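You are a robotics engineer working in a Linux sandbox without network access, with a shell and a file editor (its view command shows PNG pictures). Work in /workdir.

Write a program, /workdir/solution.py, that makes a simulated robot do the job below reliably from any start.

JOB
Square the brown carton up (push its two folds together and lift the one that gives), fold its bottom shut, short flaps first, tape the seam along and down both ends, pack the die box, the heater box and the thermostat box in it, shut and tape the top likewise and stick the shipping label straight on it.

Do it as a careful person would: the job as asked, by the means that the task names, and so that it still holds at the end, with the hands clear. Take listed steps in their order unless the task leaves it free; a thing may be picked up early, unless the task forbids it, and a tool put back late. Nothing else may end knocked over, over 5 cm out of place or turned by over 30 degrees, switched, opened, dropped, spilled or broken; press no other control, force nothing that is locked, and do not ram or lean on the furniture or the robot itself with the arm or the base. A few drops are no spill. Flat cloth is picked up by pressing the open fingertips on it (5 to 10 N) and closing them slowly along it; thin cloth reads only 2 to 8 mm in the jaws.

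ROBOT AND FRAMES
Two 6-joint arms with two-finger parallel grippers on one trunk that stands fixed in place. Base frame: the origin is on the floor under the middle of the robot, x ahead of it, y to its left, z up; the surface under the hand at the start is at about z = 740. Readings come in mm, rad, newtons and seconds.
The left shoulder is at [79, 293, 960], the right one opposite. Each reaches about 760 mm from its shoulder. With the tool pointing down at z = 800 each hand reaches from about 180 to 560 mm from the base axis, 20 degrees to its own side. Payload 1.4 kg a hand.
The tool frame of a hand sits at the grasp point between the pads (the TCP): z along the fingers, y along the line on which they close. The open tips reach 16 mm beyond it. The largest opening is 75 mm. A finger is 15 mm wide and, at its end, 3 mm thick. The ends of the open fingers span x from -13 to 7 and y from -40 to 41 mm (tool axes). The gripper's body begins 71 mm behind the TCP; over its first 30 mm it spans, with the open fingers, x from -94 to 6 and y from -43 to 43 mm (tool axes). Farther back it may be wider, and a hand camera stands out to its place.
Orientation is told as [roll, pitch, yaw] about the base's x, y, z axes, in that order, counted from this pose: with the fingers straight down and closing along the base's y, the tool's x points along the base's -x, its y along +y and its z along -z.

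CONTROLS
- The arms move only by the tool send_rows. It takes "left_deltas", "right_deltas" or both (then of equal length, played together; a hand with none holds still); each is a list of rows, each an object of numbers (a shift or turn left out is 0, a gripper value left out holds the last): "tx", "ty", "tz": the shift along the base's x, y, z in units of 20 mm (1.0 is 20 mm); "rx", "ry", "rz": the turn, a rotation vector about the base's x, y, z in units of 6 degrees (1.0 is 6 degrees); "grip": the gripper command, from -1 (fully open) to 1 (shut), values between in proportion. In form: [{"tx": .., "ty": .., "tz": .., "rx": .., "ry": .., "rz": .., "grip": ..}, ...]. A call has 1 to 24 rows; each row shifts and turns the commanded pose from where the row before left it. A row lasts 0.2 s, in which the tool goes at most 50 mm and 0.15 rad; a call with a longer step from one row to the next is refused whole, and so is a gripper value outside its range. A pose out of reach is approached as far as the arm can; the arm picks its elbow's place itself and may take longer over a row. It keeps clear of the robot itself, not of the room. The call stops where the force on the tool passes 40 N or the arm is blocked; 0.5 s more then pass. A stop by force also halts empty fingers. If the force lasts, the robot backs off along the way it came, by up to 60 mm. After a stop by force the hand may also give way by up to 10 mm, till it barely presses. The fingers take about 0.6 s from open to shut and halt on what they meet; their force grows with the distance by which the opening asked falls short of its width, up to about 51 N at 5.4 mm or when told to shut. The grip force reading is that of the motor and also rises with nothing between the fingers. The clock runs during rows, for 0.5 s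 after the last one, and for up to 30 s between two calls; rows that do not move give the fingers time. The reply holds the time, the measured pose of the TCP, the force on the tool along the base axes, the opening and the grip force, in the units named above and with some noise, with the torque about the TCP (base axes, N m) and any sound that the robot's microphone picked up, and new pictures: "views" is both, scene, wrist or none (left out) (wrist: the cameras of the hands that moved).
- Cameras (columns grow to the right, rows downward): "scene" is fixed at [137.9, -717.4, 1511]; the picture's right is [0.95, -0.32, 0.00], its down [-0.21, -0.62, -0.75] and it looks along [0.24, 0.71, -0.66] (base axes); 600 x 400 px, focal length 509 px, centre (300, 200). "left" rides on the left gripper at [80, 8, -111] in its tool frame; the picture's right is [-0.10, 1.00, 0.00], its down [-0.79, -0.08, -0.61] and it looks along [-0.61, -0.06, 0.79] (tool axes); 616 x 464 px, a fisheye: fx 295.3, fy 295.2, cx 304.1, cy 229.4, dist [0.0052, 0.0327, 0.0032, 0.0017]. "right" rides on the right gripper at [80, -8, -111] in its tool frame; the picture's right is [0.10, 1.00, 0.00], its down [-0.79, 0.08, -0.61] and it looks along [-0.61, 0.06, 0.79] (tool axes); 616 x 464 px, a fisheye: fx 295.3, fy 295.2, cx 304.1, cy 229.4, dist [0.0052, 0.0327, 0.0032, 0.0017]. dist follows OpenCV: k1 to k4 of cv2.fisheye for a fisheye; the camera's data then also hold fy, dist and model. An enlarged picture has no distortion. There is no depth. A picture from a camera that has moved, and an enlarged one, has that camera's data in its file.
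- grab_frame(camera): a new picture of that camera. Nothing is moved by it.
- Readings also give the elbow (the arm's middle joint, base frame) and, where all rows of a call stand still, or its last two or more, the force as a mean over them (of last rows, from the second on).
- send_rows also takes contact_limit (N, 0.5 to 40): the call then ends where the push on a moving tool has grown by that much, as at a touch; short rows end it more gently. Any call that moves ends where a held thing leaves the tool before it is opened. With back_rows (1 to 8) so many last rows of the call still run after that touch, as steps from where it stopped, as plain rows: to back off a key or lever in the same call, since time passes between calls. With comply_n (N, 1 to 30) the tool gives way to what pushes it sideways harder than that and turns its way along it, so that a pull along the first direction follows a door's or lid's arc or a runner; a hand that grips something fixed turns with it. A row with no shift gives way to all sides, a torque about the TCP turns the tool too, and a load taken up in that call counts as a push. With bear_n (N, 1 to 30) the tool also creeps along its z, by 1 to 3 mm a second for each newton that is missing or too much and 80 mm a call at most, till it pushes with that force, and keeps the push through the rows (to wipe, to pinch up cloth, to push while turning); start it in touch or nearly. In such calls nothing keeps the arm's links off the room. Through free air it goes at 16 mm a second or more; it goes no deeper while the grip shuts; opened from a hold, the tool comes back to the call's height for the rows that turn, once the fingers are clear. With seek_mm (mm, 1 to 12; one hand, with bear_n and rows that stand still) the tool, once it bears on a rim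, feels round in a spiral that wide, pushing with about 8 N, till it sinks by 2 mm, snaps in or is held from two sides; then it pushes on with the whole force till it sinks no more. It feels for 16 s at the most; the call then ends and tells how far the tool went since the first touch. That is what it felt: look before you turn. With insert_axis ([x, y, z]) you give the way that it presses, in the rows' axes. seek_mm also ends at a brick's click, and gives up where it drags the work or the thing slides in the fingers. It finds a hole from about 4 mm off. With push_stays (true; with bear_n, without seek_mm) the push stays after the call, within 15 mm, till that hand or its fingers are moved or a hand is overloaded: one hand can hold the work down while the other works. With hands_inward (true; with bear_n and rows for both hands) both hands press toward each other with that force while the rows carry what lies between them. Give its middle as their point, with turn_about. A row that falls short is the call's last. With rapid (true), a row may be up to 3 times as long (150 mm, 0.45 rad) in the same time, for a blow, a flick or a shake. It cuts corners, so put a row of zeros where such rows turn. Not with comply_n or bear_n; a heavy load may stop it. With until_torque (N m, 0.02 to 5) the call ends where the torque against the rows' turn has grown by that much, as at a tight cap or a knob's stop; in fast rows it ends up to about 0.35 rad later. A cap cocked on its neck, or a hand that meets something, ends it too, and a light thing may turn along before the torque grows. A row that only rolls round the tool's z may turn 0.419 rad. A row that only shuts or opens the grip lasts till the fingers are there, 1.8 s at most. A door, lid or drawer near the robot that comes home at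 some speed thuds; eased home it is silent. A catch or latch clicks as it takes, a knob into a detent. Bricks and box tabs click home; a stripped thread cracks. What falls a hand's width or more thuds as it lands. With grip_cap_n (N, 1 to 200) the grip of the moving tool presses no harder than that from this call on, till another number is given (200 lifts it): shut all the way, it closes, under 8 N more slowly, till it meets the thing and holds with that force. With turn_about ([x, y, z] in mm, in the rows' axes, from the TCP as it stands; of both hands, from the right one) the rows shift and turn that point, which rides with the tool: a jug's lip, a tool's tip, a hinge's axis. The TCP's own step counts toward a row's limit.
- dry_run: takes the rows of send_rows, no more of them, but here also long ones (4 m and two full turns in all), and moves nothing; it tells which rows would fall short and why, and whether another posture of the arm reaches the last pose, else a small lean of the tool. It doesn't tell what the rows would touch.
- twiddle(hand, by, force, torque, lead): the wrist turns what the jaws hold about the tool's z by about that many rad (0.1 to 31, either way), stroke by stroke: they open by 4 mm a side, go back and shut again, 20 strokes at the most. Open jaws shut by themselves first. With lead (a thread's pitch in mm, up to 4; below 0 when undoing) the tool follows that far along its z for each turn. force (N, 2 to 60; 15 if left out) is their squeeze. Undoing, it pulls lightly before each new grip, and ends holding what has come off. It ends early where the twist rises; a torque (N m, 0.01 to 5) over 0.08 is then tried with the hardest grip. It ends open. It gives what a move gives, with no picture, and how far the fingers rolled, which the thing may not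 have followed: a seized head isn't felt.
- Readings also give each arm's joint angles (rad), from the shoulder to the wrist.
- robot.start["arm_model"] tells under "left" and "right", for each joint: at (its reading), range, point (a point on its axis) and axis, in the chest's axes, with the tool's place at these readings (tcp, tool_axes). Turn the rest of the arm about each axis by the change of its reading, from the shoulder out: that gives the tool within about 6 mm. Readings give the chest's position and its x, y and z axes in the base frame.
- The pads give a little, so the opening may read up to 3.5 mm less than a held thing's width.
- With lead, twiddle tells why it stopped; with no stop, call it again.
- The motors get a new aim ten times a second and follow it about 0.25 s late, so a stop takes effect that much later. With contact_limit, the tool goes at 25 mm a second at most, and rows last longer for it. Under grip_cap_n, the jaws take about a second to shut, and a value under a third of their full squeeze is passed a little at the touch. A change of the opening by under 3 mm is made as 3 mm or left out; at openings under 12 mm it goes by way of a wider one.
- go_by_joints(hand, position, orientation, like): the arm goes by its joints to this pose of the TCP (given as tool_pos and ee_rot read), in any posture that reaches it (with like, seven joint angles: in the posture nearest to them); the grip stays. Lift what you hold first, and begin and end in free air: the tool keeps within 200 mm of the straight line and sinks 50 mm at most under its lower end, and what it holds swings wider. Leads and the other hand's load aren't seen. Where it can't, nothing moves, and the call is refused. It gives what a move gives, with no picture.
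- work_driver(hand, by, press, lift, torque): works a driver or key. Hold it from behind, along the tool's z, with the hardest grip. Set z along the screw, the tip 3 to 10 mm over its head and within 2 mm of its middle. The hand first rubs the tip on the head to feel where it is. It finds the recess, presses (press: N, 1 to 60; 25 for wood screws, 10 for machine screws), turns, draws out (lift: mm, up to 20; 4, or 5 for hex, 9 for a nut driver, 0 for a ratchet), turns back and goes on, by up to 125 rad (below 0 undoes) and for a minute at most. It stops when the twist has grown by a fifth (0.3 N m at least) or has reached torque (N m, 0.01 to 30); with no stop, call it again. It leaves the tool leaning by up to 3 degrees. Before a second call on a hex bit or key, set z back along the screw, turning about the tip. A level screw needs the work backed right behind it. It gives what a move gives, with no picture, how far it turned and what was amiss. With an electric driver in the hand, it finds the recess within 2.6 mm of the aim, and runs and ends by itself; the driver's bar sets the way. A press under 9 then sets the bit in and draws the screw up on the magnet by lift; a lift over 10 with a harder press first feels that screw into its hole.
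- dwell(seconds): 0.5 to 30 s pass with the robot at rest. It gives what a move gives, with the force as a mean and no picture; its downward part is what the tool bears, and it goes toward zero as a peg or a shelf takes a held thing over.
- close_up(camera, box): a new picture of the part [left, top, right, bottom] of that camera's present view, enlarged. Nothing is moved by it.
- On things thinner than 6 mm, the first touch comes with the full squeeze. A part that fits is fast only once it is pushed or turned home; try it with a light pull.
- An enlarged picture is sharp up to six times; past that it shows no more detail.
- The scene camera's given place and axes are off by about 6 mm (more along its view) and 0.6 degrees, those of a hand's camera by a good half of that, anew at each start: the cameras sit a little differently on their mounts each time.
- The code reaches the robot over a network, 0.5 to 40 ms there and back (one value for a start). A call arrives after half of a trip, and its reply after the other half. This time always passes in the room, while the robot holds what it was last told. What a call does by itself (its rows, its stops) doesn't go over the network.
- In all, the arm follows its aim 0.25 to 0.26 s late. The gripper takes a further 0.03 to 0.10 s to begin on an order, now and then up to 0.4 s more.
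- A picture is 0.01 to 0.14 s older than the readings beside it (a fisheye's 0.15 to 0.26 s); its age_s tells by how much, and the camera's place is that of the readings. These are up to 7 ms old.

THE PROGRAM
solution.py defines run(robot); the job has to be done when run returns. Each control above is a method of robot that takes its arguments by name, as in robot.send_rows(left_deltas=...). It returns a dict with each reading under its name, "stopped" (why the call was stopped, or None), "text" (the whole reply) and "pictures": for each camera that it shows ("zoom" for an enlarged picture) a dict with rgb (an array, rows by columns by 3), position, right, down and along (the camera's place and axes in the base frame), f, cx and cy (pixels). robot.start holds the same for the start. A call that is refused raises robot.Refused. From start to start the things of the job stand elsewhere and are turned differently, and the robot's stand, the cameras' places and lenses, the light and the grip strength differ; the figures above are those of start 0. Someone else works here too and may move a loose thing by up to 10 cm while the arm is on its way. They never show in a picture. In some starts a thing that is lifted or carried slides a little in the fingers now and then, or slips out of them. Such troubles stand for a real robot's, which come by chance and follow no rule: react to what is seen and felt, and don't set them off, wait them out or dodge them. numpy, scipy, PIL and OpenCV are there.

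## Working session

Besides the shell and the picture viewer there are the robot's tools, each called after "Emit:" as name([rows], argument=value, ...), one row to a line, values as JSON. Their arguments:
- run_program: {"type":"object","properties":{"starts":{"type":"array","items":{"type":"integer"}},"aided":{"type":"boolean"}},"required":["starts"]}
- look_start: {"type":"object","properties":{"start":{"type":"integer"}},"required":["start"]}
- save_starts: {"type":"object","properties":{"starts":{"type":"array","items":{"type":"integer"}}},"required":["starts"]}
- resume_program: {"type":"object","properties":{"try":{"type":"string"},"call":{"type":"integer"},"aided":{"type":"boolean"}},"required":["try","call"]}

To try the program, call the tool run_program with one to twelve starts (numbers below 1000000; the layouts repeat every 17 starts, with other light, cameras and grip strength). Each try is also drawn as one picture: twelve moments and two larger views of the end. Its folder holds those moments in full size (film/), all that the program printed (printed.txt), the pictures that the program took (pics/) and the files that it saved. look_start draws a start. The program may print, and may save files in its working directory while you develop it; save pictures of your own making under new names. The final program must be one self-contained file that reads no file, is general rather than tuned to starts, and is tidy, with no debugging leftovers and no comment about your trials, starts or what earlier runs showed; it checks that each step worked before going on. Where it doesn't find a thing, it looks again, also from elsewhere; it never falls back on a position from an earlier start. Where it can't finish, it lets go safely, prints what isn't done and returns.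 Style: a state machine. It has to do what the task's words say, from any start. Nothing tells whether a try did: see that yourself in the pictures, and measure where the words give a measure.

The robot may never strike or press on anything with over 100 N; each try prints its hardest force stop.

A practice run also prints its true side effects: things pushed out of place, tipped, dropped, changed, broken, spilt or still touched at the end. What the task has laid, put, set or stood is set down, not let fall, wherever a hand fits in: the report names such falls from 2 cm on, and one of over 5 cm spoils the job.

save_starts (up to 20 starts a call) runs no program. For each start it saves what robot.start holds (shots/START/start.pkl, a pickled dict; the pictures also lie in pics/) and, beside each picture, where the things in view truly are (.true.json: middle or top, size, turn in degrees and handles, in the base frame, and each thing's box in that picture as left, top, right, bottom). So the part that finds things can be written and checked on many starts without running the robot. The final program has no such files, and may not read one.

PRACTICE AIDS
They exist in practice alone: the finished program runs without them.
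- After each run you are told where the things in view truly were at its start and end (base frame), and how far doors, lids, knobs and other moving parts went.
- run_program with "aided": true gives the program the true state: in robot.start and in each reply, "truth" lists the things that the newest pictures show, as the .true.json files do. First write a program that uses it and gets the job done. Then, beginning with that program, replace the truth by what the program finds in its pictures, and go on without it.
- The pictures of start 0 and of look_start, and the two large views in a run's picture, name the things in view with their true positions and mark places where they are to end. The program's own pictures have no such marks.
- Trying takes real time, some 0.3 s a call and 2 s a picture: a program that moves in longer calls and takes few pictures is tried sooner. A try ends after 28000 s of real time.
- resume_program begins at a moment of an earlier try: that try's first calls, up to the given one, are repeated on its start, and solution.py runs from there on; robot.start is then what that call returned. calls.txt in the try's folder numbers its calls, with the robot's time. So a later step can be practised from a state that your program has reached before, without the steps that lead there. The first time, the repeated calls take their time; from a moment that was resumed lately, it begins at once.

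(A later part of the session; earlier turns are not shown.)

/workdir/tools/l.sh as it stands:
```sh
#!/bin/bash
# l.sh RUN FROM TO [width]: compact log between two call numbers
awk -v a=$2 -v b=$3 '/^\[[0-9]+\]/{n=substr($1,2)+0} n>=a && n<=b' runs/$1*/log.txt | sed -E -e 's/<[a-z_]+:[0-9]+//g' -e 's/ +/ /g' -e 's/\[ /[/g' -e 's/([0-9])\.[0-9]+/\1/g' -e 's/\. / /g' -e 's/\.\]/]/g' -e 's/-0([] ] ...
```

Emit:
run_program(starts=[0,1,2,11], aided=true)

```text
start 0: the program ran to its end; ended at 180 s after 122 calls; force stops 0; side effects: sc carton right is still touched; sc carton left is still touched; picture: runs/075_start0/film.png
truly, at the start (base frame, mm): brown carton middle [304.0, -127.0, 742.0], turned -30.0 degrees; die box middle [359.0, 264.0, 760.0], turned -163.0 degrees; brown carton inside top [281.0, -166.0, 813.0], turned -30.0 degrees; heater box middle [245.0, 66.0, 758.0], turned -157.0 degrees; thermostat box middle [384.0, 99.0, 759.0], turned -127.0 degrees; shipping label middle [517.0, 127.0, 815.0], turned -104.0 degrees; brown carton back wall middle [425.0, -198.0, 751.0], turned to 178.0 degrees (shut 90.0, open 0.0); brown carton back bottom flap middle [381.0, -272.0, 751.0], turned to 0.0 degrees (shut 90.0, open 0.0); brown carton front bottom flap middle [260.0, -202.0, 742.0], turned to 0.0 degrees (shut 90.0, open 0.0); brown carton left wall middle [278.0, -112.0, 748.0], turned to 2.0 degrees (shut 90.0, open 0.0); brown carton left bottom flap middle [236.0, -183.0, 748.0], turned to 0.0 degrees (shut 90.0, open 0.0); brown carton back top flap middle [468.0, -124.0, 751.0], turned to 0.0 degrees (shut 90.0, open 0.0); brown carton front top flap middle [348.0, -53.0, 742.0], turned to 0.0 degrees (shut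 90.0, open 0.0); brown carton left top flap middle [320.0, -41.0, 748.0], turned to 0.0 degrees (shut 90.0, open 0.0); label feeder middle [542.0, 121.0, 777.0], turned -104.0 degrees; red tape gun middle [414.0, -441.0, 769.0], turned 30.0 degrees
truly, at the end (base frame, mm): brown carton middle [343.0, -89.0, 748.0], turned -91.0 degrees; die box middle [359.0, 264.0, 760.0], turned -163.0 degrees; brown carton inside top [297.0, -85.0, 819.0], turned -91.0 degrees; heater box middle [245.0, 66.0, 758.0], turned -157.0 degrees; thermostat box middle [384.0, 99.0, 759.0], turned -127.0 degrees; shipping label middle [517.0, 127.0, 815.0], turned -104.0 degrees; brown carton right wall middle [340.0, -238.0, 805.0], turned to 44.2 degrees (shut 90.0, open 0.0); brown carton left wall middle [343.0, -36.0, 798.0], turned to 44.2 degrees (shut 90.0, open 0.0); brown carton right bottom flap middle [258.0, -237.0, 804.0], turned to -0.1 degrees (shut 90.0, open 0.0); brown carton back wall middle [340.0, -184.0, 855.0], turned to 135.8 degrees (shut 90.0, open 0.0); brown carton right top flap middle [422.0, -239.0, 807.0], turned to 0.0 degrees (shut 90.0, open 0.0); brown carton left bottom flap middle [260.0, -35.0, 797.0], turned to 0.1 degrees (shut 90.0, open 0.0); brown carton left top flap middle [425.0, -37.0, 799.0], turned to 0.0 degrees (shut 90.0, open 0.0); brown carton back bottom flap middle [254.0, -183.0, 853.0], turned to 0.5 degrees (shut 90.0, open 0.0); brown carton back top flap middle [426.0, -186.0, 856.0], turned to 0.3 degrees (shut 90.0, open 0.0); brown carton front bottom flap middle [257.0, -88.0, 747.0], turned to 0.2 degrees (shut 90.0, open 0.0)
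truly, parts that move: brown carton back wall turns from 90 (shut) to 0 (open) degrees: 178 at the start, 135.8 to 178 on the way, 135.8 at the end; brown carton back bottom flap turns from 90 (shut) to 0 (open) degrees: 0 at the start, 0 to 0.6 on the way, 0.5 at the end; brown carton front bottom flap turns from 90 (shut) to 0 (open) degrees: 0 at the start, 0 to 0.2 on the way, 0.2 at the end; brown carton left wall turns from 90 (shut) to 0 (open) degrees: 2 at the start, 2 to 44.2 on the way, 44.2 at the end; brown carton left bottom flap turns from 90 (shut) to 0 (open) degrees: 0 at the start, 0 to 0.1 on the way, 0.1 at the end; brown carton back top flap turns from 90 (shut) to 0 (open) degrees: 0 at the start, 0 to 0.3 on the way, 0.3 at the end; brown carton front top flap turns from 90 (shut) to 0 (open) degrees: 0 at the start, 0 to 0.3 on the way, 0.2 at the end; brown carton left top flap turns from 90 (shut) to 0 (open) degrees: 0 at the start, 0 to 0 on the way, 0 at the end
square up: the carton isn't between the fingers
square up: the carton doesn't open
square up: the carton doesn't open
calls 122 t 180

start 1: the program ran to its end; ended at 127 s after 89 calls; force stops 0; side effects: none; picture: runs/075_start1/film.png
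truly, at the start (base frame, mm): die box middle [400.0, 52.0, 760.0], turned 10.0 degrees; brown carton inside top [439.0, -148.0, 813.0], turned -108.0 degrees; heater box middle [386.0, 271.0, 758.0], turned 19.0 degrees; thermostat box middle [522.0, 66.0, 759.0], turned 10.0 degrees; shipping label middle [509.0, 266.0, 815.0], turned -96.0 degrees; brown carton left bottom flap middle [412.0, -108.0, 748.0], turned to 0.0 degrees (shut 90.0, open 0.0); brown carton front bottom flap middle [399.0, -135.0, 742.0], turned to 0.0 degrees (shut 90.0, open 0.0); brown carton back bottom flap middle [356.0, -268.0, 751.0], turned to 0.0 degrees (shut 90.0, open 0.0); brown carton left wall middle [491.0, -133.0, 748.0], turned to 2.0 degrees (shut 90.0, open 0.0); brown carton back wall middle [438.0, -295.0, 751.0], turned to 178.0 degrees (shut 90.0, open 0.0); label feeder middle [535.0, 263.0, 777.0], turned -96.0 degrees; brown carton left top flap middle [569.0, -159.0, 748.0], turned to 0.0 degrees (shut 90.0, open 0.0); brown carton front top flap middle [563.0, -189.0, 742.0], turned to 0.0 degrees (shut 90.0, open 0.0); brown carton back top flap middle [520.0, -322.0, 751.0], turned to 0.0 degrees (shut 90.0, open 0.0)
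truly, at the end (base frame, mm): brown carton middle [498.0, -93.0, 742.0], turned -108.0 degrees; die box middle [382.0, 144.0, 760.0], turned 14.0 degrees; brown carton inside top [455.0, -79.0, 813.0], turned -108.0 degrees; heater box middle [386.0, 271.0, 758.0], turned 19.0 degrees; thermostat box middle [519.0, 117.0, 759.0], turned 58.0 degrees; shipping label middle [509.0, 266.0, 815.0], turned -96.0 degrees; brown carton left bottom flap middle [428.0, -39.0, 748.0], turned to 0.0 degrees (shut 90.0, open 0.0); brown carton right wall middle [446.0, -255.0, 744.0], turned to 2.0 degrees (shut 90.0, open 0.0); brown carton left wall middle [507.0, -64.0, 748.0], turned to 2.0 degrees (shut 90.0, open 0.0); brown carton front bottom flap middle [415.0, -66.0, 742.0], turned to 0.0 degrees (shut 90.0, open 0.0); brown carton right bottom flap middle [368.0, -230.0, 744.0], turned to -0.0 degrees (shut 90.0, open 0.0); brown carton back wall middle [455.0, -226.0, 751.0], turned to 178.0 degrees (shut 90.0, open 0.0); brown carton back bottom flap middle [373.0, -200.0, 751.0], turned to 0.0 degrees (shut 90.0, open 0.0); brown carton back top flap middle [538.0, -252.0, 751.0], turned to 0.1 degrees (shut 90.0, open 0.0); brown carton left top flap middle [585.0, -89.0, 748.0], turned to 0.0 degrees (shut 90.0, open 0.0); brown carton front top flap middle [580.0, -119.0, 742.0], turned to 0.0 degrees (shut 90.0, open 0.0)
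truly, parts that move: brown carton left bottom flap turns from 90 (shut) to 0 (open) degrees: 0 at the start, 0 to 0 on the way, 0 at the end; brown carton front bottom flap turns from 90 (shut) to 0 (open) degrees: 0 at the start, 0 to 0 on the way, 0 at the end; brown carton back bottom flap turns from 90 (shut) to 0 (open) degrees: 0 at the start, 0 to 0 on the way, 0 at the end; brown carton left wall turns from 90 (shut) to 0 (open) degrees: 2 at the start, 2 to 2 on the way, 2 at the end; brown carton back wall turns from 90 (shut) to 0 (open) degrees: 178 at the start, 178 to 178 on the way, 178 at the end; brown carton left top flap turns from 90 (shut) to 0 (open) degrees: 0 at the start, 0 to 0 on the way, 0 at the end; brown carton front top flap turns from 90 (shut) to 0 (open) degrees: 0 at the start, 0 to 0 on the way, 0 at the end; brown carton back top flap turns from 90 (shut) to 0 (open) degrees: 0 at the start, 0 to 0.1 on the way, 0.1 at the end
square up: the carton isn't between the fingers
square up: the carton isn't between the fingers
square up: the carton isn't between the fingers
calls 89 t 127

start 2: the program ran to its end; ended at 820 s after 537 calls; force stops 0; side effects: sc heater is still touched; sc carton back is still touched; picture: runs/075_start2/film.png
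truly, at the start (base frame, mm): brown carton middle [430.0, -14.0, 742.0], turned -98.0 degrees; die box middle [592.0, 103.0, 760.0], turned -47.0 degrees; brown carton inside top [386.0, -8.0, 813.0], turned -98.0 degrees; heater box middle [343.0, 170.0, 758.0], turned -16.0 degrees; thermostat box middle [296.0, 374.0, 759.0], turned -28.0 degrees; shipping label middle [463.0, 330.0, 815.0], turned -116.0 degrees; red tape gun middle [392.0, -423.0, 769.0], turned 6.0 degrees; label feeder middle [486.0, 319.0, 777.0], turned -116.0 degrees; brown carton left bottom flap middle [353.0, 26.0, 748.0], turned to 0.0 degrees (shut 90.0, open 0.0); brown carton left wall middle [434.0, 16.0, 748.0], turned to 2.0 degrees (shut 90.0, open 0.0); brown carton front bottom flap middle [345.0, -3.0, 742.0], turned to 0.0 degrees (shut 90.0, open 0.0); brown carton right bottom flap middle [326.0, -172.0, 744.0], turned to -0.0 degrees (shut 90.0, open 0.0); brown carton right wall middle [408.0, -183.0, 744.0], turned to 2.0 degrees (shut 90.0, open 0.0); brown carton back bottom flap middle [327.0, -142.0, 751.0], turned to 0.0 degrees (shut 90.0, open 0.0); brown carton left top flap middle [516.0, 5.0, 748.0], turned to 0.0 degrees (shut 90.0, open 0.0); brown carton back wall middle [412.0, -153.0, 751.0], turned to 178.0 degrees (shut 90.0, open 0.0)
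truly, at the end (base frame, mm): brown carton middle [341.0, -18.0, 792.0], turned 44.0 degrees; die box middle [404.0, -32.0, 767.0], turned 45.0 degrees; heater box middle [437.0, -75.0, 793.0], turned -139.0 degrees; thermostat box middle [296.0, 374.0, 759.0], turned -28.0 degrees; shipping label middle [463.0, 330.0, 815.0], turned -116.0 degrees; brown carton back wall middle [443.0, -119.0, 792.0], turned to 91.9 degrees (shut 90.0, open 0.0); brown carton right wall middle [465.0, 2.0, 792.0], turned to 88.1 degrees (shut 90.0, open 0.0); brown carton right bottom flap middle [440.0, -23.0, 746.0], turned to 89.8 degrees (shut 90.0, open 0.0); brown carton back top flap middle [443.0, -119.0, 879.0], turned to -0.0 degrees (shut 90.0, open 0.0); brown carton right top flap middle [465.0, 2.0, 875.0], turned to -0.0 degrees (shut 90.0, open 0.0); brown carton front bottom flap middle [365.0, -43.0, 742.0], turned to 90.2 degrees (shut 90.0, open 0.0); brown carton left bottom flap middle [343.0, -113.0, 746.0], turned to 89.8 degrees (shut 90.0, open 0.0); brown carton front top flap middle [340.0, -17.0, 879.0], turned to -0.3 degrees (shut 90.0, open 0.0); brown carton left wall middle [318.0, -138.0, 792.0], turned to 88.1 degrees (shut 90.0, open 0.0); brown carton left top flap middle [318.0, -138.0, 875.0], turned to 0.0 degrees (shut 90.0, open 0.0); leaflet middle [718.0, -209.0, 873.0], turned -97.0 degrees
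truly, parts that move: brown carton left bottom flap turns from 90 (shut) to 0 (open) degrees: 0 at the start, 0 to 140.7 on the way, 89.8 at the end; brown carton left wall turns from 90 (shut) to 0 (open) degrees: 2 at the start, 2 to 135 on the way, 88.1 at the end; brown carton front bottom flap turns from 90 (shut) to 0 (open) degrees: 0 at the start, 0 to 90.4 on the way, 90.2 at the end; brown carton right bottom flap turns from 90 (shut) to 0 (open) degrees: -0 at the start, -0 to 139.8 on the way, 89.8 at the end; brown carton right wall turns from 90 (shut) to 0 (open) degrees: 2 at the start, 2 to 135 on the way, 88.1 at the end; brown carton back bottom flap turns from 90 (shut) to 0 (open) degrees: 0 at the start, 0 to 90.3 on the way, 90.1 at the end; brown carton left top flap turns from 90 (shut) to 0 (open) degrees: 0 at the start, 0 to 0 on the way, 0 at the end; brown carton back wall turns from 90 (shut) to 0 (open) degrees: 178 at the start, 45 to 178 on the way, 91.9 at the end
tape end: the roller doesn't run along the seam
tape end: the roller doesn't run along the seam
pack: the heater box doesn't go down
calls 537 t 820

start 11: the program ran to its end; ended at 512 s after 322 calls; force stops 0; side effects: sc carton back bottom is still touched; sc carton front bottom is still touched; sc gun is still touched; picture: runs/075_start11/film.png
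truly, at the start (base frame, mm): die box middle [212.0, 156.0, 760.0], turned -121.0 degrees; brown carton inside top [430.0, -81.0, 813.0], turned 179.0 degrees; heater box middle [341.0, 222.0, 758.0], turned -165.0 degrees; thermostat box middle [443.0, 64.0, 759.0], turned -47.0 degrees; shipping label middle [460.0, 195.0, 815.0], turned -90.0 degrees; brown carton back wall middle [289.0, -122.0, 751.0], turned to 178.0 degrees (shut 90.0, open 0.0); brown carton back bottom flap middle [291.0, -36.0, 751.0], turned to 0.0 degrees (shut 90.0, open 0.0); label feeder middle [486.0, 195.0, 777.0], turned -90.0 degrees; brown carton back top flap middle [287.0, -208.0, 751.0], turned to 0.0 degrees (shut 90.0, open 0.0); brown carton left wall middle [459.0, -126.0, 748.0], turned to 2.0 degrees (shut 90.0, open 0.0); brown carton front bottom flap middle [431.0, -39.0, 742.0], turned to 0.0 degrees (shut 90.0, open 0.0); brown carton front top flap middle [427.0, -212.0, 742.0], turned to 0.0 degrees (shut 90.0, open 0.0); brown carton left bottom flap middle [461.0, -44.0, 748.0], turned to 0.0 degrees (shut 90.0, open 0.0); brown carton left top flap middle [457.0, -209.0, 748.0], turned to 0.0 degrees (shut 90.0, open 0.0); red tape gun middle [364.0, -466.0, 769.0], turned 10.0 degrees; leaflet middle [729.0, -170.0, 873.0], turned -90.0 degrees
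truly, at the end (base frame, mm): brown carton middle [337.0, -181.0, 861.0], turned -44.0 degrees; die box middle [212.0, 156.0, 760.0], turned -121.0 degrees; brown carton inside top [386.0, -129.0, 906.0], turned -44.0 degrees; heater box middle [341.0, 222.0, 758.0], turned -165.0 degrees; thermostat box middle [358.0, 128.0, 759.0], turned -75.0 degrees; shipping label middle [458.0, 199.0, 815.0], turned -92.0 degrees; brown carton left bottom flap middle [339.0, -86.0, 908.0], turned to 90.0 degrees (shut 90.0, open 0.0); brown carton left wall middle [314.0, -60.0, 861.0], turned to 88.2 degrees (shut 90.0, open 0.0); brown carton front bottom flap middle [361.0, -155.0, 912.0], turned to 90.4 degrees (shut 90.0, open 0.0); brown carton back bottom flap middle [414.0, -106.0, 912.0], turned to 90.0 degrees (shut 90.0, open 0.0); red tape gun middle [453.0, -191.0, 1076.0], turned -36.0 degrees; brown carton back wall middle [439.0, -80.0, 861.0], turned to 91.8 degrees (shut 90.0, open 0.0); brown carton right bottom flap middle [436.0, -176.0, 908.0], turned to 90.0 degrees (shut 90.0, open 0.0); brown carton left top flap middle [315.0, -61.0, 779.0], turned to 1.3 degrees (shut 90.0, open 0.0); brown carton back top flap middle [439.0, -80.0, 775.0], turned to -0.9 degrees (shut 90.0, open 0.0); brown carton front top flap middle [338.0, -180.0, 775.0], turned to 3.4 degrees (shut 90.0, open 0.0)
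truly, parts that move: brown carton back wall turns from 90 (shut) to 0 (open) degrees: 178 at the start, 45 to 178 on the way, 91.8 at the end; brown carton back bottom flap turns from 90 (shut) to 0 (open) degrees: 0 at the start, -0.5 to 90.3 on the way, 90 at the end; brown carton back top flap turns from 90 (shut) to 0 (open) degrees: 0 at the start, -1 to 4.1 on the way, -0.9 at the end; brown carton left wall turns from 90 (shut) to 0 (open) degrees: 2 at the start, 2 to 135 on the way, 88.2 at the end; brown carton front bottom flap turns from 90 (shut) to 0 (open) degrees: 0 at the start, -0.1 to 90.4 on the way, 90.4 at the end; brown carton front top flap turns from 90 (shut) to 0 (open) degrees: 0 at the start, 0 to 3.5 on the way, 3.4 at the end; brown carton left bottom flap turns from 90 (shut) to 0 (open) degrees: 0 at the start, 0 to 142.3 on the way, 90 at the end; brown carton left top flap turns from 90 (shut) to 0 (open) degrees: 0 at the start, 0 to 1.4 on the way, 1.3 at the end
tape end: the roller doesn't run along the seam
tape end: the roller doesn't run along the seam
tape end: the roller doesn't run along the seam
calls 322 t 512
```

```bash
cd /workdir && grep -A200 "=== square_up" runs/075_start1/log.txt | sed -E -e 's/<[a-z_]+:[0-9]+//g' -e 's/ +/ /g' -e 's/\[ /[/g' -e 's/([0-9])\.[0-9]+/\1/g' -e 's/\. / /g' -e 's/\.\]/]/g' | grep -v "pic#" | cut -c1-150 | head -36
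```

```text
=== square_up call 61 t90
 LOCATE carton x=[461 -229 -108 2 0 0 0 0] err=[0 -0 0]
[63] t95 clamp:1236 | l [515 -50 807] e[-2 -1 -2] r1 F[5 -3 -1] g0 | r [405 -409 812] e[2 0 2] r1 F[3 -1 0] g0
 RECHECK carton x=[463 -232 -108 2 0 0 0 0] err=[3 -3 -0] m0 s0 n224
[67] t97 clamp:1238 | l [516 -54 764] e[0 1 -1] r0 F[-2 2 1] g0
[67] t97 clamp:1238 | l [516 -54 764] e[0 1 -1] r0 F[-2 2 1] g0 | r [404 -402 764] e[-0 1 -0] r1 F[-0 -0 1] g0
[68] t99 clamp:1240 | l [517 -56 744] e[1 -1 10] r0 F[-2 2 7] g0 | r [405 -403 740] e[-0 0 6 ] r0 F[-1 0 8] g0
[69] t101 clamp:1242 | l [513 -71 752] e[1 -4 7] r1 F[1 3 -0] g0 | r [409 -393 741] e[0 -0 0] r1 F[3 -4 -0] g0
[70] t103 clamp:1247 | l [469 -60 768] e[1 -34 13] r7 F[3 -2 -1] g0 | r [412 -340 754] e[7 21 4 ] r5 F[3 -0 -2] g0
TROUBLE the carton isn't between the fingers ['square_up:1669', 'shift_carton:1299', 'clamp:1248', 'check:1235', 'expect:29']
=== square_up call 70 t103
[71] t106 back_off:1457 | l [425 -40 858] e[1 -4 4] r1 F[3 -2 -0] g0 | r [393 -349 853] e[0 4 2 ] r1 F[0 0 -1] g0
 LOCATE carton x=[473 -193 -110 2 0 0 0 0] err=[0 -1 0]
[73] t108 clamp:1236 | l [537 -11 808] e[-0 4 -2 ] r1 F[-5 3 -1] g0 | r [409 -372 810] e[-0 -0 -0] r0 F[-1 -0 2] g0
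 RECHECK carton x=[475 -195 -110 2 0 0 0 0] err=[2 -2 -0 ] m1 s0 n227
[77] t110 clamp:1238 | l [534 -21 763] e[-1 0 -2] r0 F[-3 1 2] g0 | r [411 -366 763] e[0 -0 -2] r0 F[3 -2 -0] g0
[77] t110 clamp:1238 | l [534 -21 763] e[-1 0 -2] r0 F[-3 1 2] g0 | r [411 -366 763] e[0 -0 -2] r0 F[3 -2 -0] g0
[78] t112 clamp:1240 | l [536 -23 744] e[0 -2 9] r0 F[-1 2 6] g0 | r [408 -364 740] e[-3 0 6] r1 F[-1 0 8] g0
[79] t114 clamp:1242 | l [529 -40 748] e[-2 -8 4] r2 F[-0 4 -0] g0 | r [410 -358 741] e[-4 -3 0] r1 F[-1 -4 -1] g0
[80] t116 clamp:1247 | l [479 -37 763] e[-0 -32 9] r6 F[3 -2 -1] g0 | r [412 -316 753] e[3 22 3] r5 F[3 -0 -0] g0
TROUBLE the carton isn't between the fingers ['square_up:1669', 'shift_carton:1299', 'clamp:1248', 'check:1235', 'expect:29']
=== square_up call 80 t116
[81] t118 back_off:1457 | l [435 -15 851] e[1 -3 2] r1 F[3 -2 -1] g0 | r [392 -327 850] e[-0 2 -0] r1 F[-0 0 -1] g0
 LOCATE carton x=[473 -170 -108 2 0 0 0 0] err=[0 -0 0]
[83] t121 clamp:1236 | l [529 11 807] e[-1 1 -2] r0 F[-6 3 0] g0 | r [414 -348 809] e[-1 1 -1] r0 F[-3 1 1] g0
 RECHECK carton x=[474 -171 -108 2 0 0 0 0] err=[0 -1 0] m1 s0 n239
[86] t122 clamp:1238 | l [529 6 766] e[-0 1 1] r0 F[0 1 1] g0 | r [416 -346 764] e[-1 -2 -1 ] r1 F[1 -1 1] g0
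[87] t124 clamp:1240 | l [528 4 743] e[-0 -0 8] r0 F[-0 1 6] g0 | r [416 -344 740] e[-1 -0 6] r1 F[-0 -1 7] g0
[88] t126 clamp:1242 | l [527 -12 750] e[1 -5 6] r1 F[4 2 1] g0 | r [421 -333 742] e[-0 -0 1] r1 F[-2 -4 1] g0
[89] t127 clamp:1247 | l [472 -19 759] e[-3 -28 6] r6 F[4 -1 -1] g0 | r [417 -302 756] e[5 23 5] r5 F[2 -1 -2] g0
TROUBLE the carton isn't between the fingers ['square_up:1669', 'shift_carton:1299', 'clamp:1248', 'check:1235', 'expect:29']
=== square_up call 89 t127
```

```bash
cd /workdir && n=$(grep -m1 "=== square_up" runs/075_start0/log.txt | awk '{print $4}'); tools/l.sh 075_start0 $n 130 150 | grep -v "pic#" | head -90
```

```text
[34] t56 leave:1442<ready_gun: | r [379 -583 839] e[3 0 2] r1 F[-1 0 -2] g52
=== make_room call 34 t56
=== square_up call 34 t56
[35] t59 make_way:691<s | r [448 -672 1172] e[1 3 3] r1 F[0 0 -1] g52
 LOCATE carton x=[362 -162 -31 2 0 0 0 0] err=?
[37] t64 clamp:1236 | l [437 -41 815] e[3 0 5 ] r1 F[-2 3 0] g0 | r [289 -282 810] e[-1 0 0] r0 F[2 -1 -1] g0
 RECHECK carton x=[360 -161 -32 2 0 0 0 0] err=[-4 1 -1] m1 s0 n217
[40] t66 clamp:1238 | l [429 -45 763] e[-1 1 -2] r1 F[0 0 0] g0 | r [293 -275 763] e[0 1 -1] r1 F[0 -1 1] g0
[41] t67 clamp:1240 | l [431 -46 744] e[0 0 9] r1 F[-2 3 9] g0 | r [292 -275 742] e[-1 1 8] r0 F[-1 -3 13] g0
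[42] t69 clamp:1242 | l [427 -59 750] e[2 -2 5] r1 F[3 2 1] g0 | r [301 -267 745] e[1 0 2] r0 F[-3 -2 1] g0
[43] t70 clamp:1247 | l [421 -89 762] e[-12 -23 8] r5 F[-3 3 1] g0 | r [308 -251 761] e[22 7 8] r6 F[2 -1 -2] g0
TROUBLE the carton isn't between the fingers ['square_up:1669', 'shift_carton:1299', 'clamp:1248', 'check:1235', 'expect:29']
=== square_up call 43 t70
[44] t73 back_off:1457 | l [388 -50 844] e[-3 -3 -3] r1 F[2 -2 -1] g0 | r [314 -274 860] e[3 0 2] r1 F[-1 1 -2] g0
[45] t75 make_way:691<s | r [389 -269 995] e[0 0 0] r0 F[0 0 -1] g0
 LOCATE carton x=[364 -155 -34 2 0 0 0 0] err=[-2 0 0]
[47] t77 clamp:1236 | l [447 -43 816] e[4 -3 6] r1 F[-4 2 0] g0 | r [285 -270 808] e[0 0 -2] r1 F[0 0 2] g0
 RECHECK carton x=[364 -155 -35 2 0 0 0 0] err=[-1 1 0] m1 s0 n221
[51] t80 clamp:1238 | l [439 -43 763] e[0 1 -2] r0 F[-2 2 -1] g0
[51] t80 clamp:1238 | l [439 -43 763] e[0 1 -2] r0 F[-2 2 -1] g0 | r [288 -266 765] e[0 0 0] r0 F[0 -1 2] g0
[52] t82 clamp:1240 | l [439 -43 744] e[0 1 9] r0 F[-2 4 8] g0 | r [285 -264 742] e[-3 1 8] r1 F[-1 -3 12] g0
[53] t84 clamp:1242 | l [432 -54 747] e[0 0 3] r1 F[1 5 -1] g0 | r [295 -255 745] e[0 1 2] r1 F[-1 -2 0] g0
[54] t85 clamp:1247 | l [440 -66 754] e[0 -3 0] r0 F[0 6 1] g0 | r [284 -251 753] e[0 0 0] r1 F[0 -4 -2] g0
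[55] t86 clamp:1247 | l [448 -79 755] e[-1 -1 1] r0 F[-1 5 0] g0 | r [268 -240 753] e[0 0 1] r0 F[-2 -4 -1] g0
[56] t87 clamp:1247 | l [449 -80 746] e[0 -2 2] r1 F[2 3 1] g0 | r [266 -238 744] e[-1 2 1] r1 F[-3 -4 6] g0
[57] t88 clamp:1249 | l [459 -72 749] e[1 -2 2] r0 F[-4 2 1] g0 | r [256 -247 747] e[-2 1 1] r1 F[1 0 -2] g0
[58] t90 clamp:1250 | l [466 -69 817] e[4 -3 3] r1 F[0 0 -1] g0 | r [259 -253 815] e[4 0 2] r2 F[1 0 -2] g0
[59] t93 make_way:691<s | r [441 -267 1081] e[-1 0 -1] r0 F[-1 0 -2] g0
 LOCATE carton x=[360 -158 -48 2 0 0 0 0] err=[-2 1 0]
[61] t98 clamp:1236 | l [233 -13 808] e[-1 3 -1] r0 F[2 -2 -1] g0 | r [485 -300 809] e[-1 -1 0] r0 F[-3 1 -1] g0
 RECHECK carton x=[358 -160 -48 2 0 0 0 0] err=[-4 0 0] m0 s0 n335
[64] t100 clamp:1238 | l [237 -20 763] e[-1 1 -1] r1 F[0 1 1] g0 | r [483 -293 766] e[0 2 0] r0 F[-1 1 0] g0
[65] t101 clamp:1240 | l [236 -20 743] e[-2 1 8] r1 F[-1 5 12] g0 | r [482 -295 743] e[0 0 9] r0 F[-2 0 8] g0
[66] t103 clamp:1242 | l [248 -35 745] e[1 -3 2] r1 F[0 2 -1] g0 | r [479 -290 744] e[4 -4 0] r1 F[0 -3 0] g0
[67] t106 clamp:1247 | l [276 -6 752] e[-3 1 0] r1 F[-6 7 0] g0 | r [424 -318 749] e[0 0 -4] r1 F[4 -4 -1] g0
[68] t108 clamp:1247 | l [339 2 754] e[-1 0 0] r1 F[-4 8 0] g0 | r [338 -342 750] e[-2 -1 -2] r0 F[2 -5 -2] g0
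[69] t109 clamp:1247 | l [339 2 744] e[-1 1 1] r1 F[-3 5 1] g0 | r [336 -342 743] e[-4 0 0] r1 F[0 -5 7] g0
[70] t110 clamp:1249 | l [341 13 743] e[1 0 -2] r0 F[3 -3 -2] g0 | r [338 -354 746] e[-2 -1 0] r1 F[-1 1 1] g0
[71] t112 clamp:1250 | l [340 18 814] e[0 0 0] r0 F[-1 -1 -3] g0 | r [342 -359 814] e[1 0 0] r0 F[0 1 0] g0
[72] t114 make_way:691<s | r [528 -330 1094] e[0 -1 -2] r1 F[0 1 -1] g0
 LOCATE carton x=[337 -167 -90 2 0 0 0 0] err=[-2 1 0]
[74] t118 square_up:1680 | l [338 13 809] e[-1 -2 -1 ] r0 F[3 -2 -2] g0 | r [335 -352 810] e[-1 0 0] r1 F[0 0 1] g0
 RECHECK carton x=[335 -166 -91 2 0 0 0 0] err=[-4 2 0] m0 s0 n246
[78] t121 square_up:1682 | l [336 15 762] e[0 0 0 ] r0 F[0 0 1] g0 | r [335 -353 761] e[1 0 0] r0 F[0 0 1] g0
[79] t122 square_up:1683 | l [334 16 741] e[-2 0 8] r1 F[-1 2 8] g0 | r [333 -352 742] e[0 0 8] r0 F[0 -2 7] g0
[81] t125 square_up:1689 | r [332 -348 752] e[0 1 1] r0 F[0 0 -1] g0
[82] t126 square_up:1689 | r [332 -350 752] e[1 0 0] r0 F[1 0 -1] g0
[83] t127 square_up:1689 | r [333 -351 751] e[1 -1 0] r1 F[2 -1 0] g0
[83] t127 square_up:1689 | l [334 17 741] e[0 1 0] r0 F[3 -2 3] g0 | r [333 -351 751] e[1 -1 0] r1 F[2 -1 0] g0
[84] t129 square_up:1690 | r [339 -324 748] e[7 -12 -2] r3 F[2 -6 0] g0
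[85] t131 square_up:1693 | l [333 14 743] e[0 -2 1] r1 F[2 10 3] g0 | r [340 -321 749] e[1 3 1 ] r0 F[-2 -13 1] g0
[86] t132 square_up:1702 | l [333 14 743] e[0 -2 1] r1 F[3 10 3] g0 | r [342 -320 763] e[2 2 0 ] r0 F[1 -15 -1] g0
[87] t133 square_up:1702 | l [333 14 743] e[0 -2 1] r1 F[2 10 3] g0 | r [341 -319 779] e[2 0 0] r1 F[1 -14 -1] g0
[88] t135 square_up:1702 | l [333 15 743] e[0 -1 1] r0 F[2 7 2] g0 | r [344 -316 799] e[4 -5 -3] r2 F[0 -10 0] g0
[89] t136 square_up:1702 | l [334 19 741] e[0 2 0] r0 F[2 0 4] g0 | r [346 -310 827] e[7 -18 -6] r5 F[0 -8 1] g0
[90] t138 square_up:1702 | l [334 21 741] e[0 4 0] r1 F[3 -1 5] g0 | r [351 -296 850] e[11 -31 -7] r8 F[3 -12 2] g0
TROUBLE the carton doesn't open ['square_up:1704', 'expect:29']
=== square_up call 90 t138
[91] t140 back_off:1457 | l [335 69 830] e[1 0 1] r0 F[-1 0 -2] g0 | r [350 -321 878] e[-1 -3 0] r1 F[0 1 -2] g0
 LOCATE carton x=[344 -138 -87 2 0 0 0 0] err=[-1 12 0]
[93] t143 clamp:1236 | l [337 51 810] e[1 0 0] r1 F[-2 2 0] g0 | r [354 -326 808] e[2 0 -2] r0 F[2 -1 0] g0
 RECHECK carton x=[344 -143 -89 2 0 0 0 0] err=[-1 7 0] m0 s0 n233
[96] t145 clamp:1238 | l [336 45 765] e[0 0 0] r0 F[0 1 2] g0 | r [352 -322 766] e[0 0 0] r0 F[0 0 1] g0
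[97] t146 clamp:1240 | l [335 44 742] e[-1 0 7] r1 F[-1 2 10] g0 | r [350 -320 741] e[-2 0 7] r1 F[-2 -1 8] g0
[98] t148 clamp:1242 | l [337 29 745] e[0 -3 2] r1 F[1 2 0] g0 | r [352 -312 742] e[0 -2 0] r1 F[1 -5 1] g0
[99] t150 clamp:1247 | l [341 -4 753] e[3 0 1] r1 F[-2 8 1] g0 | r [344 -342 753] e[-2 4 1] r1 F[-1 -4 0] g0
[100] t151 clamp:1247 | l [340 -3 752] e[0 -3 0] r0 F[3 2 -1] g0 | r [340 -341 751] e[0 0 0] r1 F[2 -6 -1] g0
[101] t152 clamp:1247 | l [339 -1 744] e[-1 -1 2] r0 F[0 4 1] g0 | r [340 -340 743] e[0 0 1] r1 F[1 -5 1] g0
[102] t154 clamp:1249 | l [340 9 746] e[0 -4 1] r1 F[3 -2 -2] g0 | r [340 -353 745] e[0 0 0] r0 F[-2 2 1] g0
[103] t155 clamp:1250 | l [340 14 815] e[0 -4 3] r1 F[-1 0 -2] g0 | r [339 -360 812] e[0 0 0] r0 F[0 1 -1] g0
[104] t158 make_way:691<s | r [502 -315 1177] e[-2 -2 3] r1 F[0 1 0] g0
[106] t162 peek:1105<squa | r [327 -176 898] e[0 0 -1] r1 F[-1 0 1] g0
 LOCATE carton x=[335 -172 -88 2 0 0 0 0] err=[-6 1 1 ]
[108] t164 square_up:1680 | l [329 11 808] e[0 0 -2] r1 F[3 -2 -1] g0 | r [340 -360 809] e[0 -3 0] r1 F[-2 1 0] g0
 RECHECK carton x=[334 -165 -91 2 0 0 0 0] err=[-7 7 -1] m0 s0 n192
[112] t167 square_up:1682 | l [330 16 763] e[0 -1 0] r1 F[-1 0 1] g0 | r [339 -350 762] e[0 0 0] r0 F[0 0 1] g0
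[113] t168 square_up:1683 | l [328 18 741] e[0 0 8] r0 F[-1 2 8] g0 | r [337 -350 742] e[-1 0 9] r1 F[0 -2 8] g0
[115] t171 square_up:1689 | r [337 -347 754] e[0 0 0 ] r0 F[0 0 -1] g0
[116] t172 square_up:1689 | r [340 -348 755] e[1 0 0] r0 F[0 0 -1] g0
[117] t173 square_up:1689 | r [338 -348 754] e[0 0 0] r0 F[2 -1 -2] g0
[117] t173 square_up:1689 | l [329 20 741] e[0 1 0] r0 F[2 -4 3] g0 | r [338 -348 754] e[0 0 0] r0 F[2 -1 -2] g0
[118] t175 square_up:1690 | r [343 -318 754] e[5 -8 0] r2 F[2 -6 0] g0
[119] t177 square_up:1693 | l [327 15 743] e[-2 -2 1] r1 F[1 9 4] g0 | r [345 -313 761] e[2 5 7] r1 F[0 -16 3] g0
[120] t178 square_up:1702 | l [327 15 743] e[-1 -2 1] r1 F[0 9 2] g0 | r [345 -307 778] e[2 9 10] r3 F[0 -16 3] g0
[121] t179 square_up:1702 | l [330 14 743] e[1 -4 2] r1 F[2 3 -2] g0 | r [341 -278 809] e[-1 35 23] r9 F[1 -5 2] g0
[122] t180 square_up:1702 | l [335 12 743] e[6 -5 2] r2 F[2 3 -2] g0 | r [332 -268 824] e[-9 37 15] r10 F[0 -2 0] g0
TROUBLE the carton doesn't open ['square_up:1704', 'expect:29']
=== square_up call 122 t180
```

```bash
cd /workdir && for r in 075_start2 075_start11 064_start7 064_start11 063_start4 063_start7; do echo "-- $r"; grep -E "^\[[0-9]+\] t[0-9]+ square_up|TROUBLE.*square" runs/$r/log.txt | sed -E -e 's/square_up:[0-9]+//' -e 's/ +/ /g' -e 's/\[ /[/g' -e 's/([0-9])\.[0-9]+/\1/g' -e 's/\. / /g' -e 's/\.\]/]/g' -e 's/ g0//g' -e 's/ t[0-9]+//' -e 's/-0([] ])/0\1/g' | awk '/e\[[-0-9]+ [-0-9]+ (6|7|8|9|10|11) ?\] r[0-9]+ F.*\| r/&&!f{f=1;n=0} f&&n<14{print;n++}' | grep -v "^\[[0-9]*\] | r .* e\[-\?[01] -\?[01] -\?[01] *\]" | cut -c1-110 | head -11; done
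```

```text
-- 075_start2
[53] | l [378 59 742] e[0 0 9 ] r1 F[-2 1 9] | r [375 -310 742] e[0 0 9] r0 F[0 -2 8]
[57] | l [378 59 743] e[0 0 1 ] r0 F[3 -3 4] | r [375 -307 752] e[0 0 0] r0 F[2 -1 -1]
[58] | r [379 -286 751] e[3 -16 -2 ] r3 F[2 -7 1]
[59] | l [377 56 745] e[-1 -3 2] r1 F[2 10 7] | r [382 -283 753] e[2 3 1] r1 F[-2 -13 1]
[60] | l [377 56 745] e[-1 -2 2] r1 F[2 10 5] | r [381 -280 767] e[1 4 1] r1 F[1 -14 -1]
[61] | l [377 57 745] e[-1 -1 2] r0 F[1 11 6] | r [381 -277 785] e[1 4 2] r1 F[-1 -15 1]
[62] | l [377 58 744] e[-1 0 2] r0 F[1 5 3] | r [381 -268 810] e[1 5 4] r1 F[0 -10 1]
[63] | l [378 62 743] e[0 4 0] r1 F[2 -1 5] | r [382 -256 835] e[2 -2 -1] r1 F[0 -5 -1]
[64] | l [378 63 743] e[0 4 0] r1 F[2 -2 4] | r [383 -231 860] e[2 -4 -1 ] r1 F[1 -4 -1]
[65] | l [378 63 743] e[0 4 0] r1 F[3 -3 4] | r [386 -197 877] e[5 -3 0] r1 F[2 -3 1]
[66] | l [378 63 743] e[0 4 0] r1 F[2 -2 4] | r [384 -160 887] e[3 -1 1] r1 F[2 -2 0]
-- 075_start11
[82] | l [373 30 740] e[-1 0 7] r0 F[0 3 8] | r [381 -338 739] e[-1 0 5] r1 F[0 -1 7]
[84] | r [379 -335 748] e[-2 0 -1] r1 F[3 -1 -1]
[86] | l [373 32 740] e[0 1 0] r0 F[2 -4 4] | r [379 -335 748] e[-1 0 -1] r0 F[2 0 -1]
[87] | r [383 -311 748] e[2 -13 -1 ] r2 F[2 -6 -1]
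[88] | l [372 27 742] e[0 -3 2] r1 F[0 10 3] | r [382 -307 749] e[0 3 1 ] r1 F[-2 -13 1]
[89] | l [372 27 742] e[0 -3 2] r1 F[1 10 3] | r [382 -306 763] e[0 3 0] r1 F[0 -15 -1]
[90] | l [373 27 742] e[0 -3 2] r1 F[2 10 4] | r [382 -302 782] e[0 4 2] r1 F[1 -14 1]
[91] | l [372 28 742] e[0 -2 1] r0 F[1 6 4] | r [382 -294 806] e[0 4 3] r1 F[0 -11 2]
[92] | l [373 32 740] e[0 1 0] r0 F[3 -2 5] | r [383 -281 832] e[0 -2 0] r0 F[0 -5 -2]
[93] | l [373 32 740] e[0 1 0 ] r0 F[3 -3 3] | r [381 -257 855] e[0 -5 -2] r1 F[2 -4 0]
[94] | l [373 32 740] e[0 1 0] r0 F[1 -2 3] | r [382 -223 874] e[1 -3 0] r1 F[4 -4 1]
-- 064_start7
[53] | l [380 29 740] e[-4 1 7] r1 F[-2 2 7] | r [383 -341 739] e[0 0 5] r0 F[-1 0 6]
[54] | l [380 30 740] e[0 1 0] r0 F[4 -1 7] | r [379 -337 749] e[0 0 0] r0 F[2 -1 -3]
[55] | r [383 -312 748] e[4 -12 0] r2 F[3 -6 0]
[56] | l [380 27 742] e[0 -1 1] r0 F[3 11 7] | r [383 -308 749] e[0 3 0] r1 F[-2 -13 1]
[57] | l [380 27 742] e[0 -1 1] r0 F[2 12 7] | r [383 -306 765] e[0 4 2] r1 F[0 -13 -1]
[58] | l [380 27 742] e[0 -1 1] r0 F[3 12 6] | r [384 -302 782] e[0 4 2] r1 F[0 -14 1]
[59] | l [379 29 742] e[0 0 1] r0 F[4 7 6] | r [384 -293 808] e[0 5 5] r1 F[1 -11 2]
[60] | l [380 31 740] e[0 2 0] r1 F[3 0 5] | r [383 -282 832] e[0 -2 -1] r0 F[0 -6 0]
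[61] | l [380 31 740] e[0 2 0] r1 F[3 -2 6] | r [385 -258 857] e[1 -5 -1] r1 F[2 -4 0]
[62] | l [380 31 740] e[0 2 0] r1 F[3 -1 5] | r [385 -223 874] e[1 -2 0] r1 F[3 -3 1]
[63] | l [380 31 740] e[0 2 0] r1 F[4 -1 5] | r [385 -185 884] e[1 -1 0] r0 F[3 -3 1]
-- 064_start11
-- 063_start4
[63] | l [378 -4 741] e[-1 0 8 ] r0 F[0 2 7] | r [326 -370 742] e[0 0 8] r0 F[0 -2 12]
[67] | l [377 -3 741] e[0 1 0 ] r1 F[4 -2 3] | r [328 -367 752] e[1 0 0 ] r0 F[-1 0 -2]
[68] | r [337 -344 750] e[5 -15 -2] r3 F[0 -7 -1]
[69] | l [377 -7 743] e[0 -2 2] r1 F[3 11 6] | r [341 -341 751] e[4 3 0] r1 F[-4 -13 0]
[70] | l [377 -7 743] e[0 -2 2] r1 F[4 10 5] | r [341 -340 766] e[4 3 1] r1 F[-1 -14 -1]
[71] | l [377 -7 743] e[0 -2 2] r1 F[3 10 5] | r [341 -336 782] e[3 3 0] r1 F[-1 -14 0]
[72] | l [377 -5 743] e[0 0 1] r0 F[4 4 3] | r [342 -327 808] e[3 3 3] r1 F[-3 -10 1]
[73] | l [378 -2 741] e[0 2 0 ] r1 F[4 -3 4] | r [344 -315 833] e[2 -3 -2] r1 F[-1 -5 -2]
[74] | l [378 -2 741] e[0 2 0 ] r1 F[3 -3 4] | r [349 -291 860] e[4 -6 0 ] r2 F[1 -3 0]
[75] | l [378 -2 741] e[0 2 0 ] r1 F[4 -3 5] | r [351 -257 875] e[0 -3 -2] r1 F[3 -4 1]
[76] | l [378 -2 741] e[0 2 0 ] r1 F[4 -3 4] | r [355 -219 885] e[0 -1 0] r0 F[1 -3 2]
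-- 063_start7
[50] | l [382 27 741] e[0 0 7] r0 F[0 3 9] | r [381 -342 739] e[0 0 5] r0 F[0 -1 7]
[53] | l [382 27 741] e[0 0 0] r0 F[4 -1 6] | r [380 -340 749] e[0 0 0] r0 F[2 -2 -1]
[54] | r [385 -314 749] e[5 -12 0] r2 F[2 -6 0]
[55] | l [381 24 743] e[0 -2 1] r0 F[2 11 7] | r [387 -311 750] e[1 3 1] r1 F[-1 -14 0]
[56] | l [381 24 743] e[0 -2 1] r0 F[2 12 7] | r [387 -309 767] e[1 4 3] r1 F[1 -14 0]
[57] | l [381 25 743] e[0 -2 2 ] r0 F[3 12 4] | r [387 -305 783] e[1 4 3] r1 F[0 -13 0]
[58] | l [382 26 743] e[0 -1 1] r0 F[3 7 4] | r [387 -295 810] e[1 6 7] r2 F[1 -9 2]
[59] | l [382 28 741] e[0 1 0 ] r1 F[3 -1 6] | r [387 -283 834] e[1 -1 0] r0 F[-1 -4 -1]
[60] | l [382 28 741] e[0 1 0 ] r1 F[2 -1 6] | r [385 -259 859] e[0 -4 0] r1 F[3 -4 1]
[61] | l [382 28 741] e[0 1 0 ] r1 F[3 -2 6] | r [388 -225 875] e[2 -2 0] r1 F[4 -3 0]
[62] | l [382 28 741] e[0 1 0 ] r1 F[3 -1 5] | r [387 -186 884] e[1 0 1] r0 F[3 -3 1]
```

```bash
cd /workdir && for r in 075_start2 075_start11; do echo "-- $r"; grep -B14 -m2 "TROUBLE the roller" runs/$r/log.txt | sed -E -e 's/<[a-z_]+:[0-9]+//g' -e 's/ +/ /g' -e 's/\[ /[/g' -e 's/([0-9])\.[0-9]+/\1/g' -e 's/\. / /g' -e 's/\.\]/]/g' -e 's/-0([] ])/0\1/g' | grep -v "'rip'\|heard: rip'" | cut -c1-130; grep HOLD runs/$r/log.txt | cut -c1-170; done
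```

```text
-- 075_start2
[199] t329 press:1208 | l [366 -92 917] e[0 -1 0] r0 F[-3 4 16] g69
[200] t330 press:1211 | l [366 -92 916] e[-1 0 0] r0 F[-1 3 15] g69
[201] t332 tape_end:1796 | r [495 -213 850] e[2 -2 1 ] r1 F[4 -1 -3] g22
[202] t333 press:1208 | r [491 -210 849] e[-1 0 0 ] r1 F[6 -4 -2] g22
[203] t334 press:1211 | r [491 -210 849] e[0 0 0 ] r1 F[7 -4 -3] g22
[204] t335 tape_end:1800 | l [367 -92 917] e[0 -1 0] r1 F[-5 6 15] g69 | r [486 -211 865] e[-5 -1 -4] r2 F[5 -4 -8] g22
[205] t337 tape_end:1800 | l [367 -92 917] e[0 -1 0] r1 F[-5 6 16] g69 | r [489 -208 893] e[-2 1 0] r1 F[1 -4 -7] g22
[206] t338 tape_end:1800 | l [367 -92 917] e[0 -1 0] r1 F[-5 5 16] g69 | r [489 -208 911] e[-2 1 0 ] r1 F[1 -5 -7] g22
[207] t340 tape_end:1803 | l [366 -92 916] e[-1 -1 0 ] r1 F[-2 2 17] g69 | r [479 -194 937] e[1 1 3 ] r1 F[3 0 -2] g22
[208] t342 tape_end:1804 | r [477 -194 930] e[1 0 5] r1 F[1 -1 8] g22
[209] t344 tape_end:1807 | r [469 -184 930] e[14 -10 5] r3 F[3 0 5] g22
TROUBLE the roller doesn't run along the seam ['tape_end:1808', 'expect:29']
--
[326] t524 press:1211 | l [356 -76 916] e[-9 9 0] r2 F[-5 6 22] g70
[327] t525 tape_end:1796 | r [486 -214 850] e[2 -1 0] r1 F[3 -2 -4] g22
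[328] t526 press:1208 | r [483 -212 849] e[0 0 0] r1 F[5 -4 -3] g22
[329] t527 press:1211 | r [483 -211 849] e[0 0 0] r1 F[6 -5 -3] g22
[330] t528 tape_end:1800 | l [356 -76 916] e[-8 9 0] r2 F[-7 8 22] g70 | r [478 -213 865] e[-4 0 -4] r1 F[4 -4 -7] g22
[331] t530 tape_end:1800 | l [356 -76 916] e[-8 8 0] r2 F[-6 8 21] g70 | r [480 -211 888] e[-3 0 -3] r1 F[1 -4 -6] g22
[332] t532 tape_end:1800 | l [356 -76 916] e[-8 8 0] r2 F[-7 8 22] g70 | r [480 -211 909] e[-2 0 -2] r1 F[0 -4 -6] g22
[333] t534 tape_end:1803 | l [356 -76 916] e[-9 9 0] r2 F[-5 5 23] g70 | r [472 -198 935] e[2 -1 0] r1 F[3 0 -3] g22
[334] t536 tape_end:1804 | r [468 -197 929] e[0 -1 4] r1 F[1 -2 8] g22
[335] t537 tape_end:1807 | r [460 -186 929] e[13 -12 5] r3 F[2 0 5] g22
TROUBLE the roller doesn't run along the seam ['tape_end:1808', 'expect:29']
   HOLD tape gun [ 4.2 -0.3 -1.5][ 0.   1.1 -0.1] m0.84 s0.63 n27 true y-52.0 t88 | [9.2 3.6 8.1] y-51 t89 | [7.2 0.4 6.1] y-55 t87
   HOLD tape gun [ 5.2 -0.1  1.1][-0.   1.1 -0.1] m0.83 s0.63 n25 true y-49.0 t89 | [8.7 2.7 6.7] y-49 t89 | [8.1 0.5 2.5] y-54 t88
   HOLD tape gun [ 2.8 -0.4 -2. ][ 0.   0.8 -0.2] m0.77 s0.59 n23 true y-54.0 t89 | [8.5 2.5 5.6] y-54 t88 | [ 6.6 -0.   5. ] y-58 t88
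   HOLD tape gun [ 2.1 -0.4 -1.1][ 0.   1.4 -0.1] m0.83 s0.59 n24 true y-56.0 t88 | [10.2  1.4  2.9] y-55 t88 | [ 9.  -0.4  2.6] y-61 t87
-- 075_start11
[228] t374 press:1208 | l [348 -92 918] e[0 -2 1] r1 F[0 1 16] g70
[229] t375 press:1211 | l [348 -92 918] e[-1 -1 0] r1 F[-1 3 12] g70
[230] t377 tape_end:1796 | r [478 -211 851] e[4 -1 1] r1 F[4 -1 -3] g22
[231] t378 press:1208 | r [475 -206 850] e[0 3 1] r1 F[8 -4 -2] g22
[232] t379 press:1211 | r [474 -206 851] e[1 2 1] r1 F[7 -5 -2] g22
[233] t380 tape_end:1800 | l [349 -92 919] e[0 -2 1 ] r1 F[-3 2 11] g70 | r [470 -207 866] e[-2 1 -2] r2 F[4 -4 -7] g22
[234] t382 tape_end:1800 | l [350 -93 919] e[0 -2 0] r1 F[-4 4 13] g70 | r [472 -205 892] e[0 2 0] r1 F[2 -4 -7] g22
[235] t384 tape_end:1800 | l [350 -93 919] e[0 -2 0] r1 F[-2 4 13] g70 | r [472 -206 913] e[0 2 1] r1 F[2 -5 -7] g22
[236] t386 tape_end:1803 | l [348 -92 918] e[-1 -1 0 ] r1 F[0 0 12] g70 | r [459 -193 936] e[0 1 2 ] r1 F[4 0 -2] g22
[237] t388 tape_end:1804 | r [457 -191 932] e[0 1 7] r1 F[1 -1 8] g22
[238] t389 tape_end:1807 | r [452 -184 933] e[15 -10 8] r3 F[2 -1 5] g22
TROUBLE the roller doesn't run along the seam ['tape_end:1808', 'expect:29']
--
[271] t437 press:1208 | l [341 -80 917] e[-9 9 1 ] r2 F[-4 6 24] g70
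[272] t438 press:1211 | l [340 -80 917] e[-9 9 0] r2 F[-5 7 20] g70
[273] t439 tape_end:1796 | r [478 -210 851] e[3 0 2] r1 F[4 -1 -2] g22
[274] t440 press:1208 | r [475 -206 851] e[0 3 1] r1 F[6 -4 -3] g22
[275] t441 press:1211 | r [475 -205 851] e[1 2 1] r2 F[7 -4 -2] g22
[276] t443 tape_end:1800 | l [341 -80 918] e[-8 9 0] r2 F[-8 9 19] g70 | r [470 -208 864] e[-2 0 -5 ] r2 F[5 -4 -8] g22
[277] t444 tape_end:1800 | l [341 -81 918] e[-8 9 0] r2 F[-7 10 20] g70 | r [471 -207 891] e[-1 0 -1] r1 F[1 -4 -7] g22
[278] t446 tape_end:1800 | l [341 -81 918] e[-8 9 0] r2 F[-6 10 20] g70 | r [472 -206 911] e[-1 1 0] r1 F[1 -4 -8] g22
[279] t448 tape_end:1803 | l [340 -81 917] e[-9 9 0] r2 F[-4 6 20] g70 | r [459 -193 936] e[0 0 2] r0 F[3 0 -2] g22
[280] t450 tape_end:1804 | r [456 -190 930] e[0 1 5] r1 F[1 0 8] g22
[281] t452 tape_end:1807 | r [451 -183 930] e[13 -9 6] r3 F[2 0 6] g22
TROUBLE the roller doesn't run along the seam ['tape_end:1808', 'expect:29']
   HOLD tape gun [ 4.9 -0.2 -2.9][ 0.1  1.9 -0.1] m0.90 s0.57 n26 true y-54.0 t88 | [ 7.6  2.7 11.1] y-53 t88 | [ 4.4 -1.4  9.7] y-61 t86
   HOLD tape gun [-2.2 -0.2  2.8][ 0.  -2.1 -0.1] m0.97 s0.63 n29 true y-40.0 t91 | [ 1.2 -3.9  7.2] y-57 t87 | [ 4.  -1.6  6.4] y-47 t89
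   HOLD tape gun [ 1.7 -0.1  2.9][ 0.  -1.7 -0. ] m1.00 s0.57 n28 true y-36.0 t92 | [ 2.8 -0.7 11.4] y-51 t88 | [ 4.5 -0.4  7.5] y-44 t90
```

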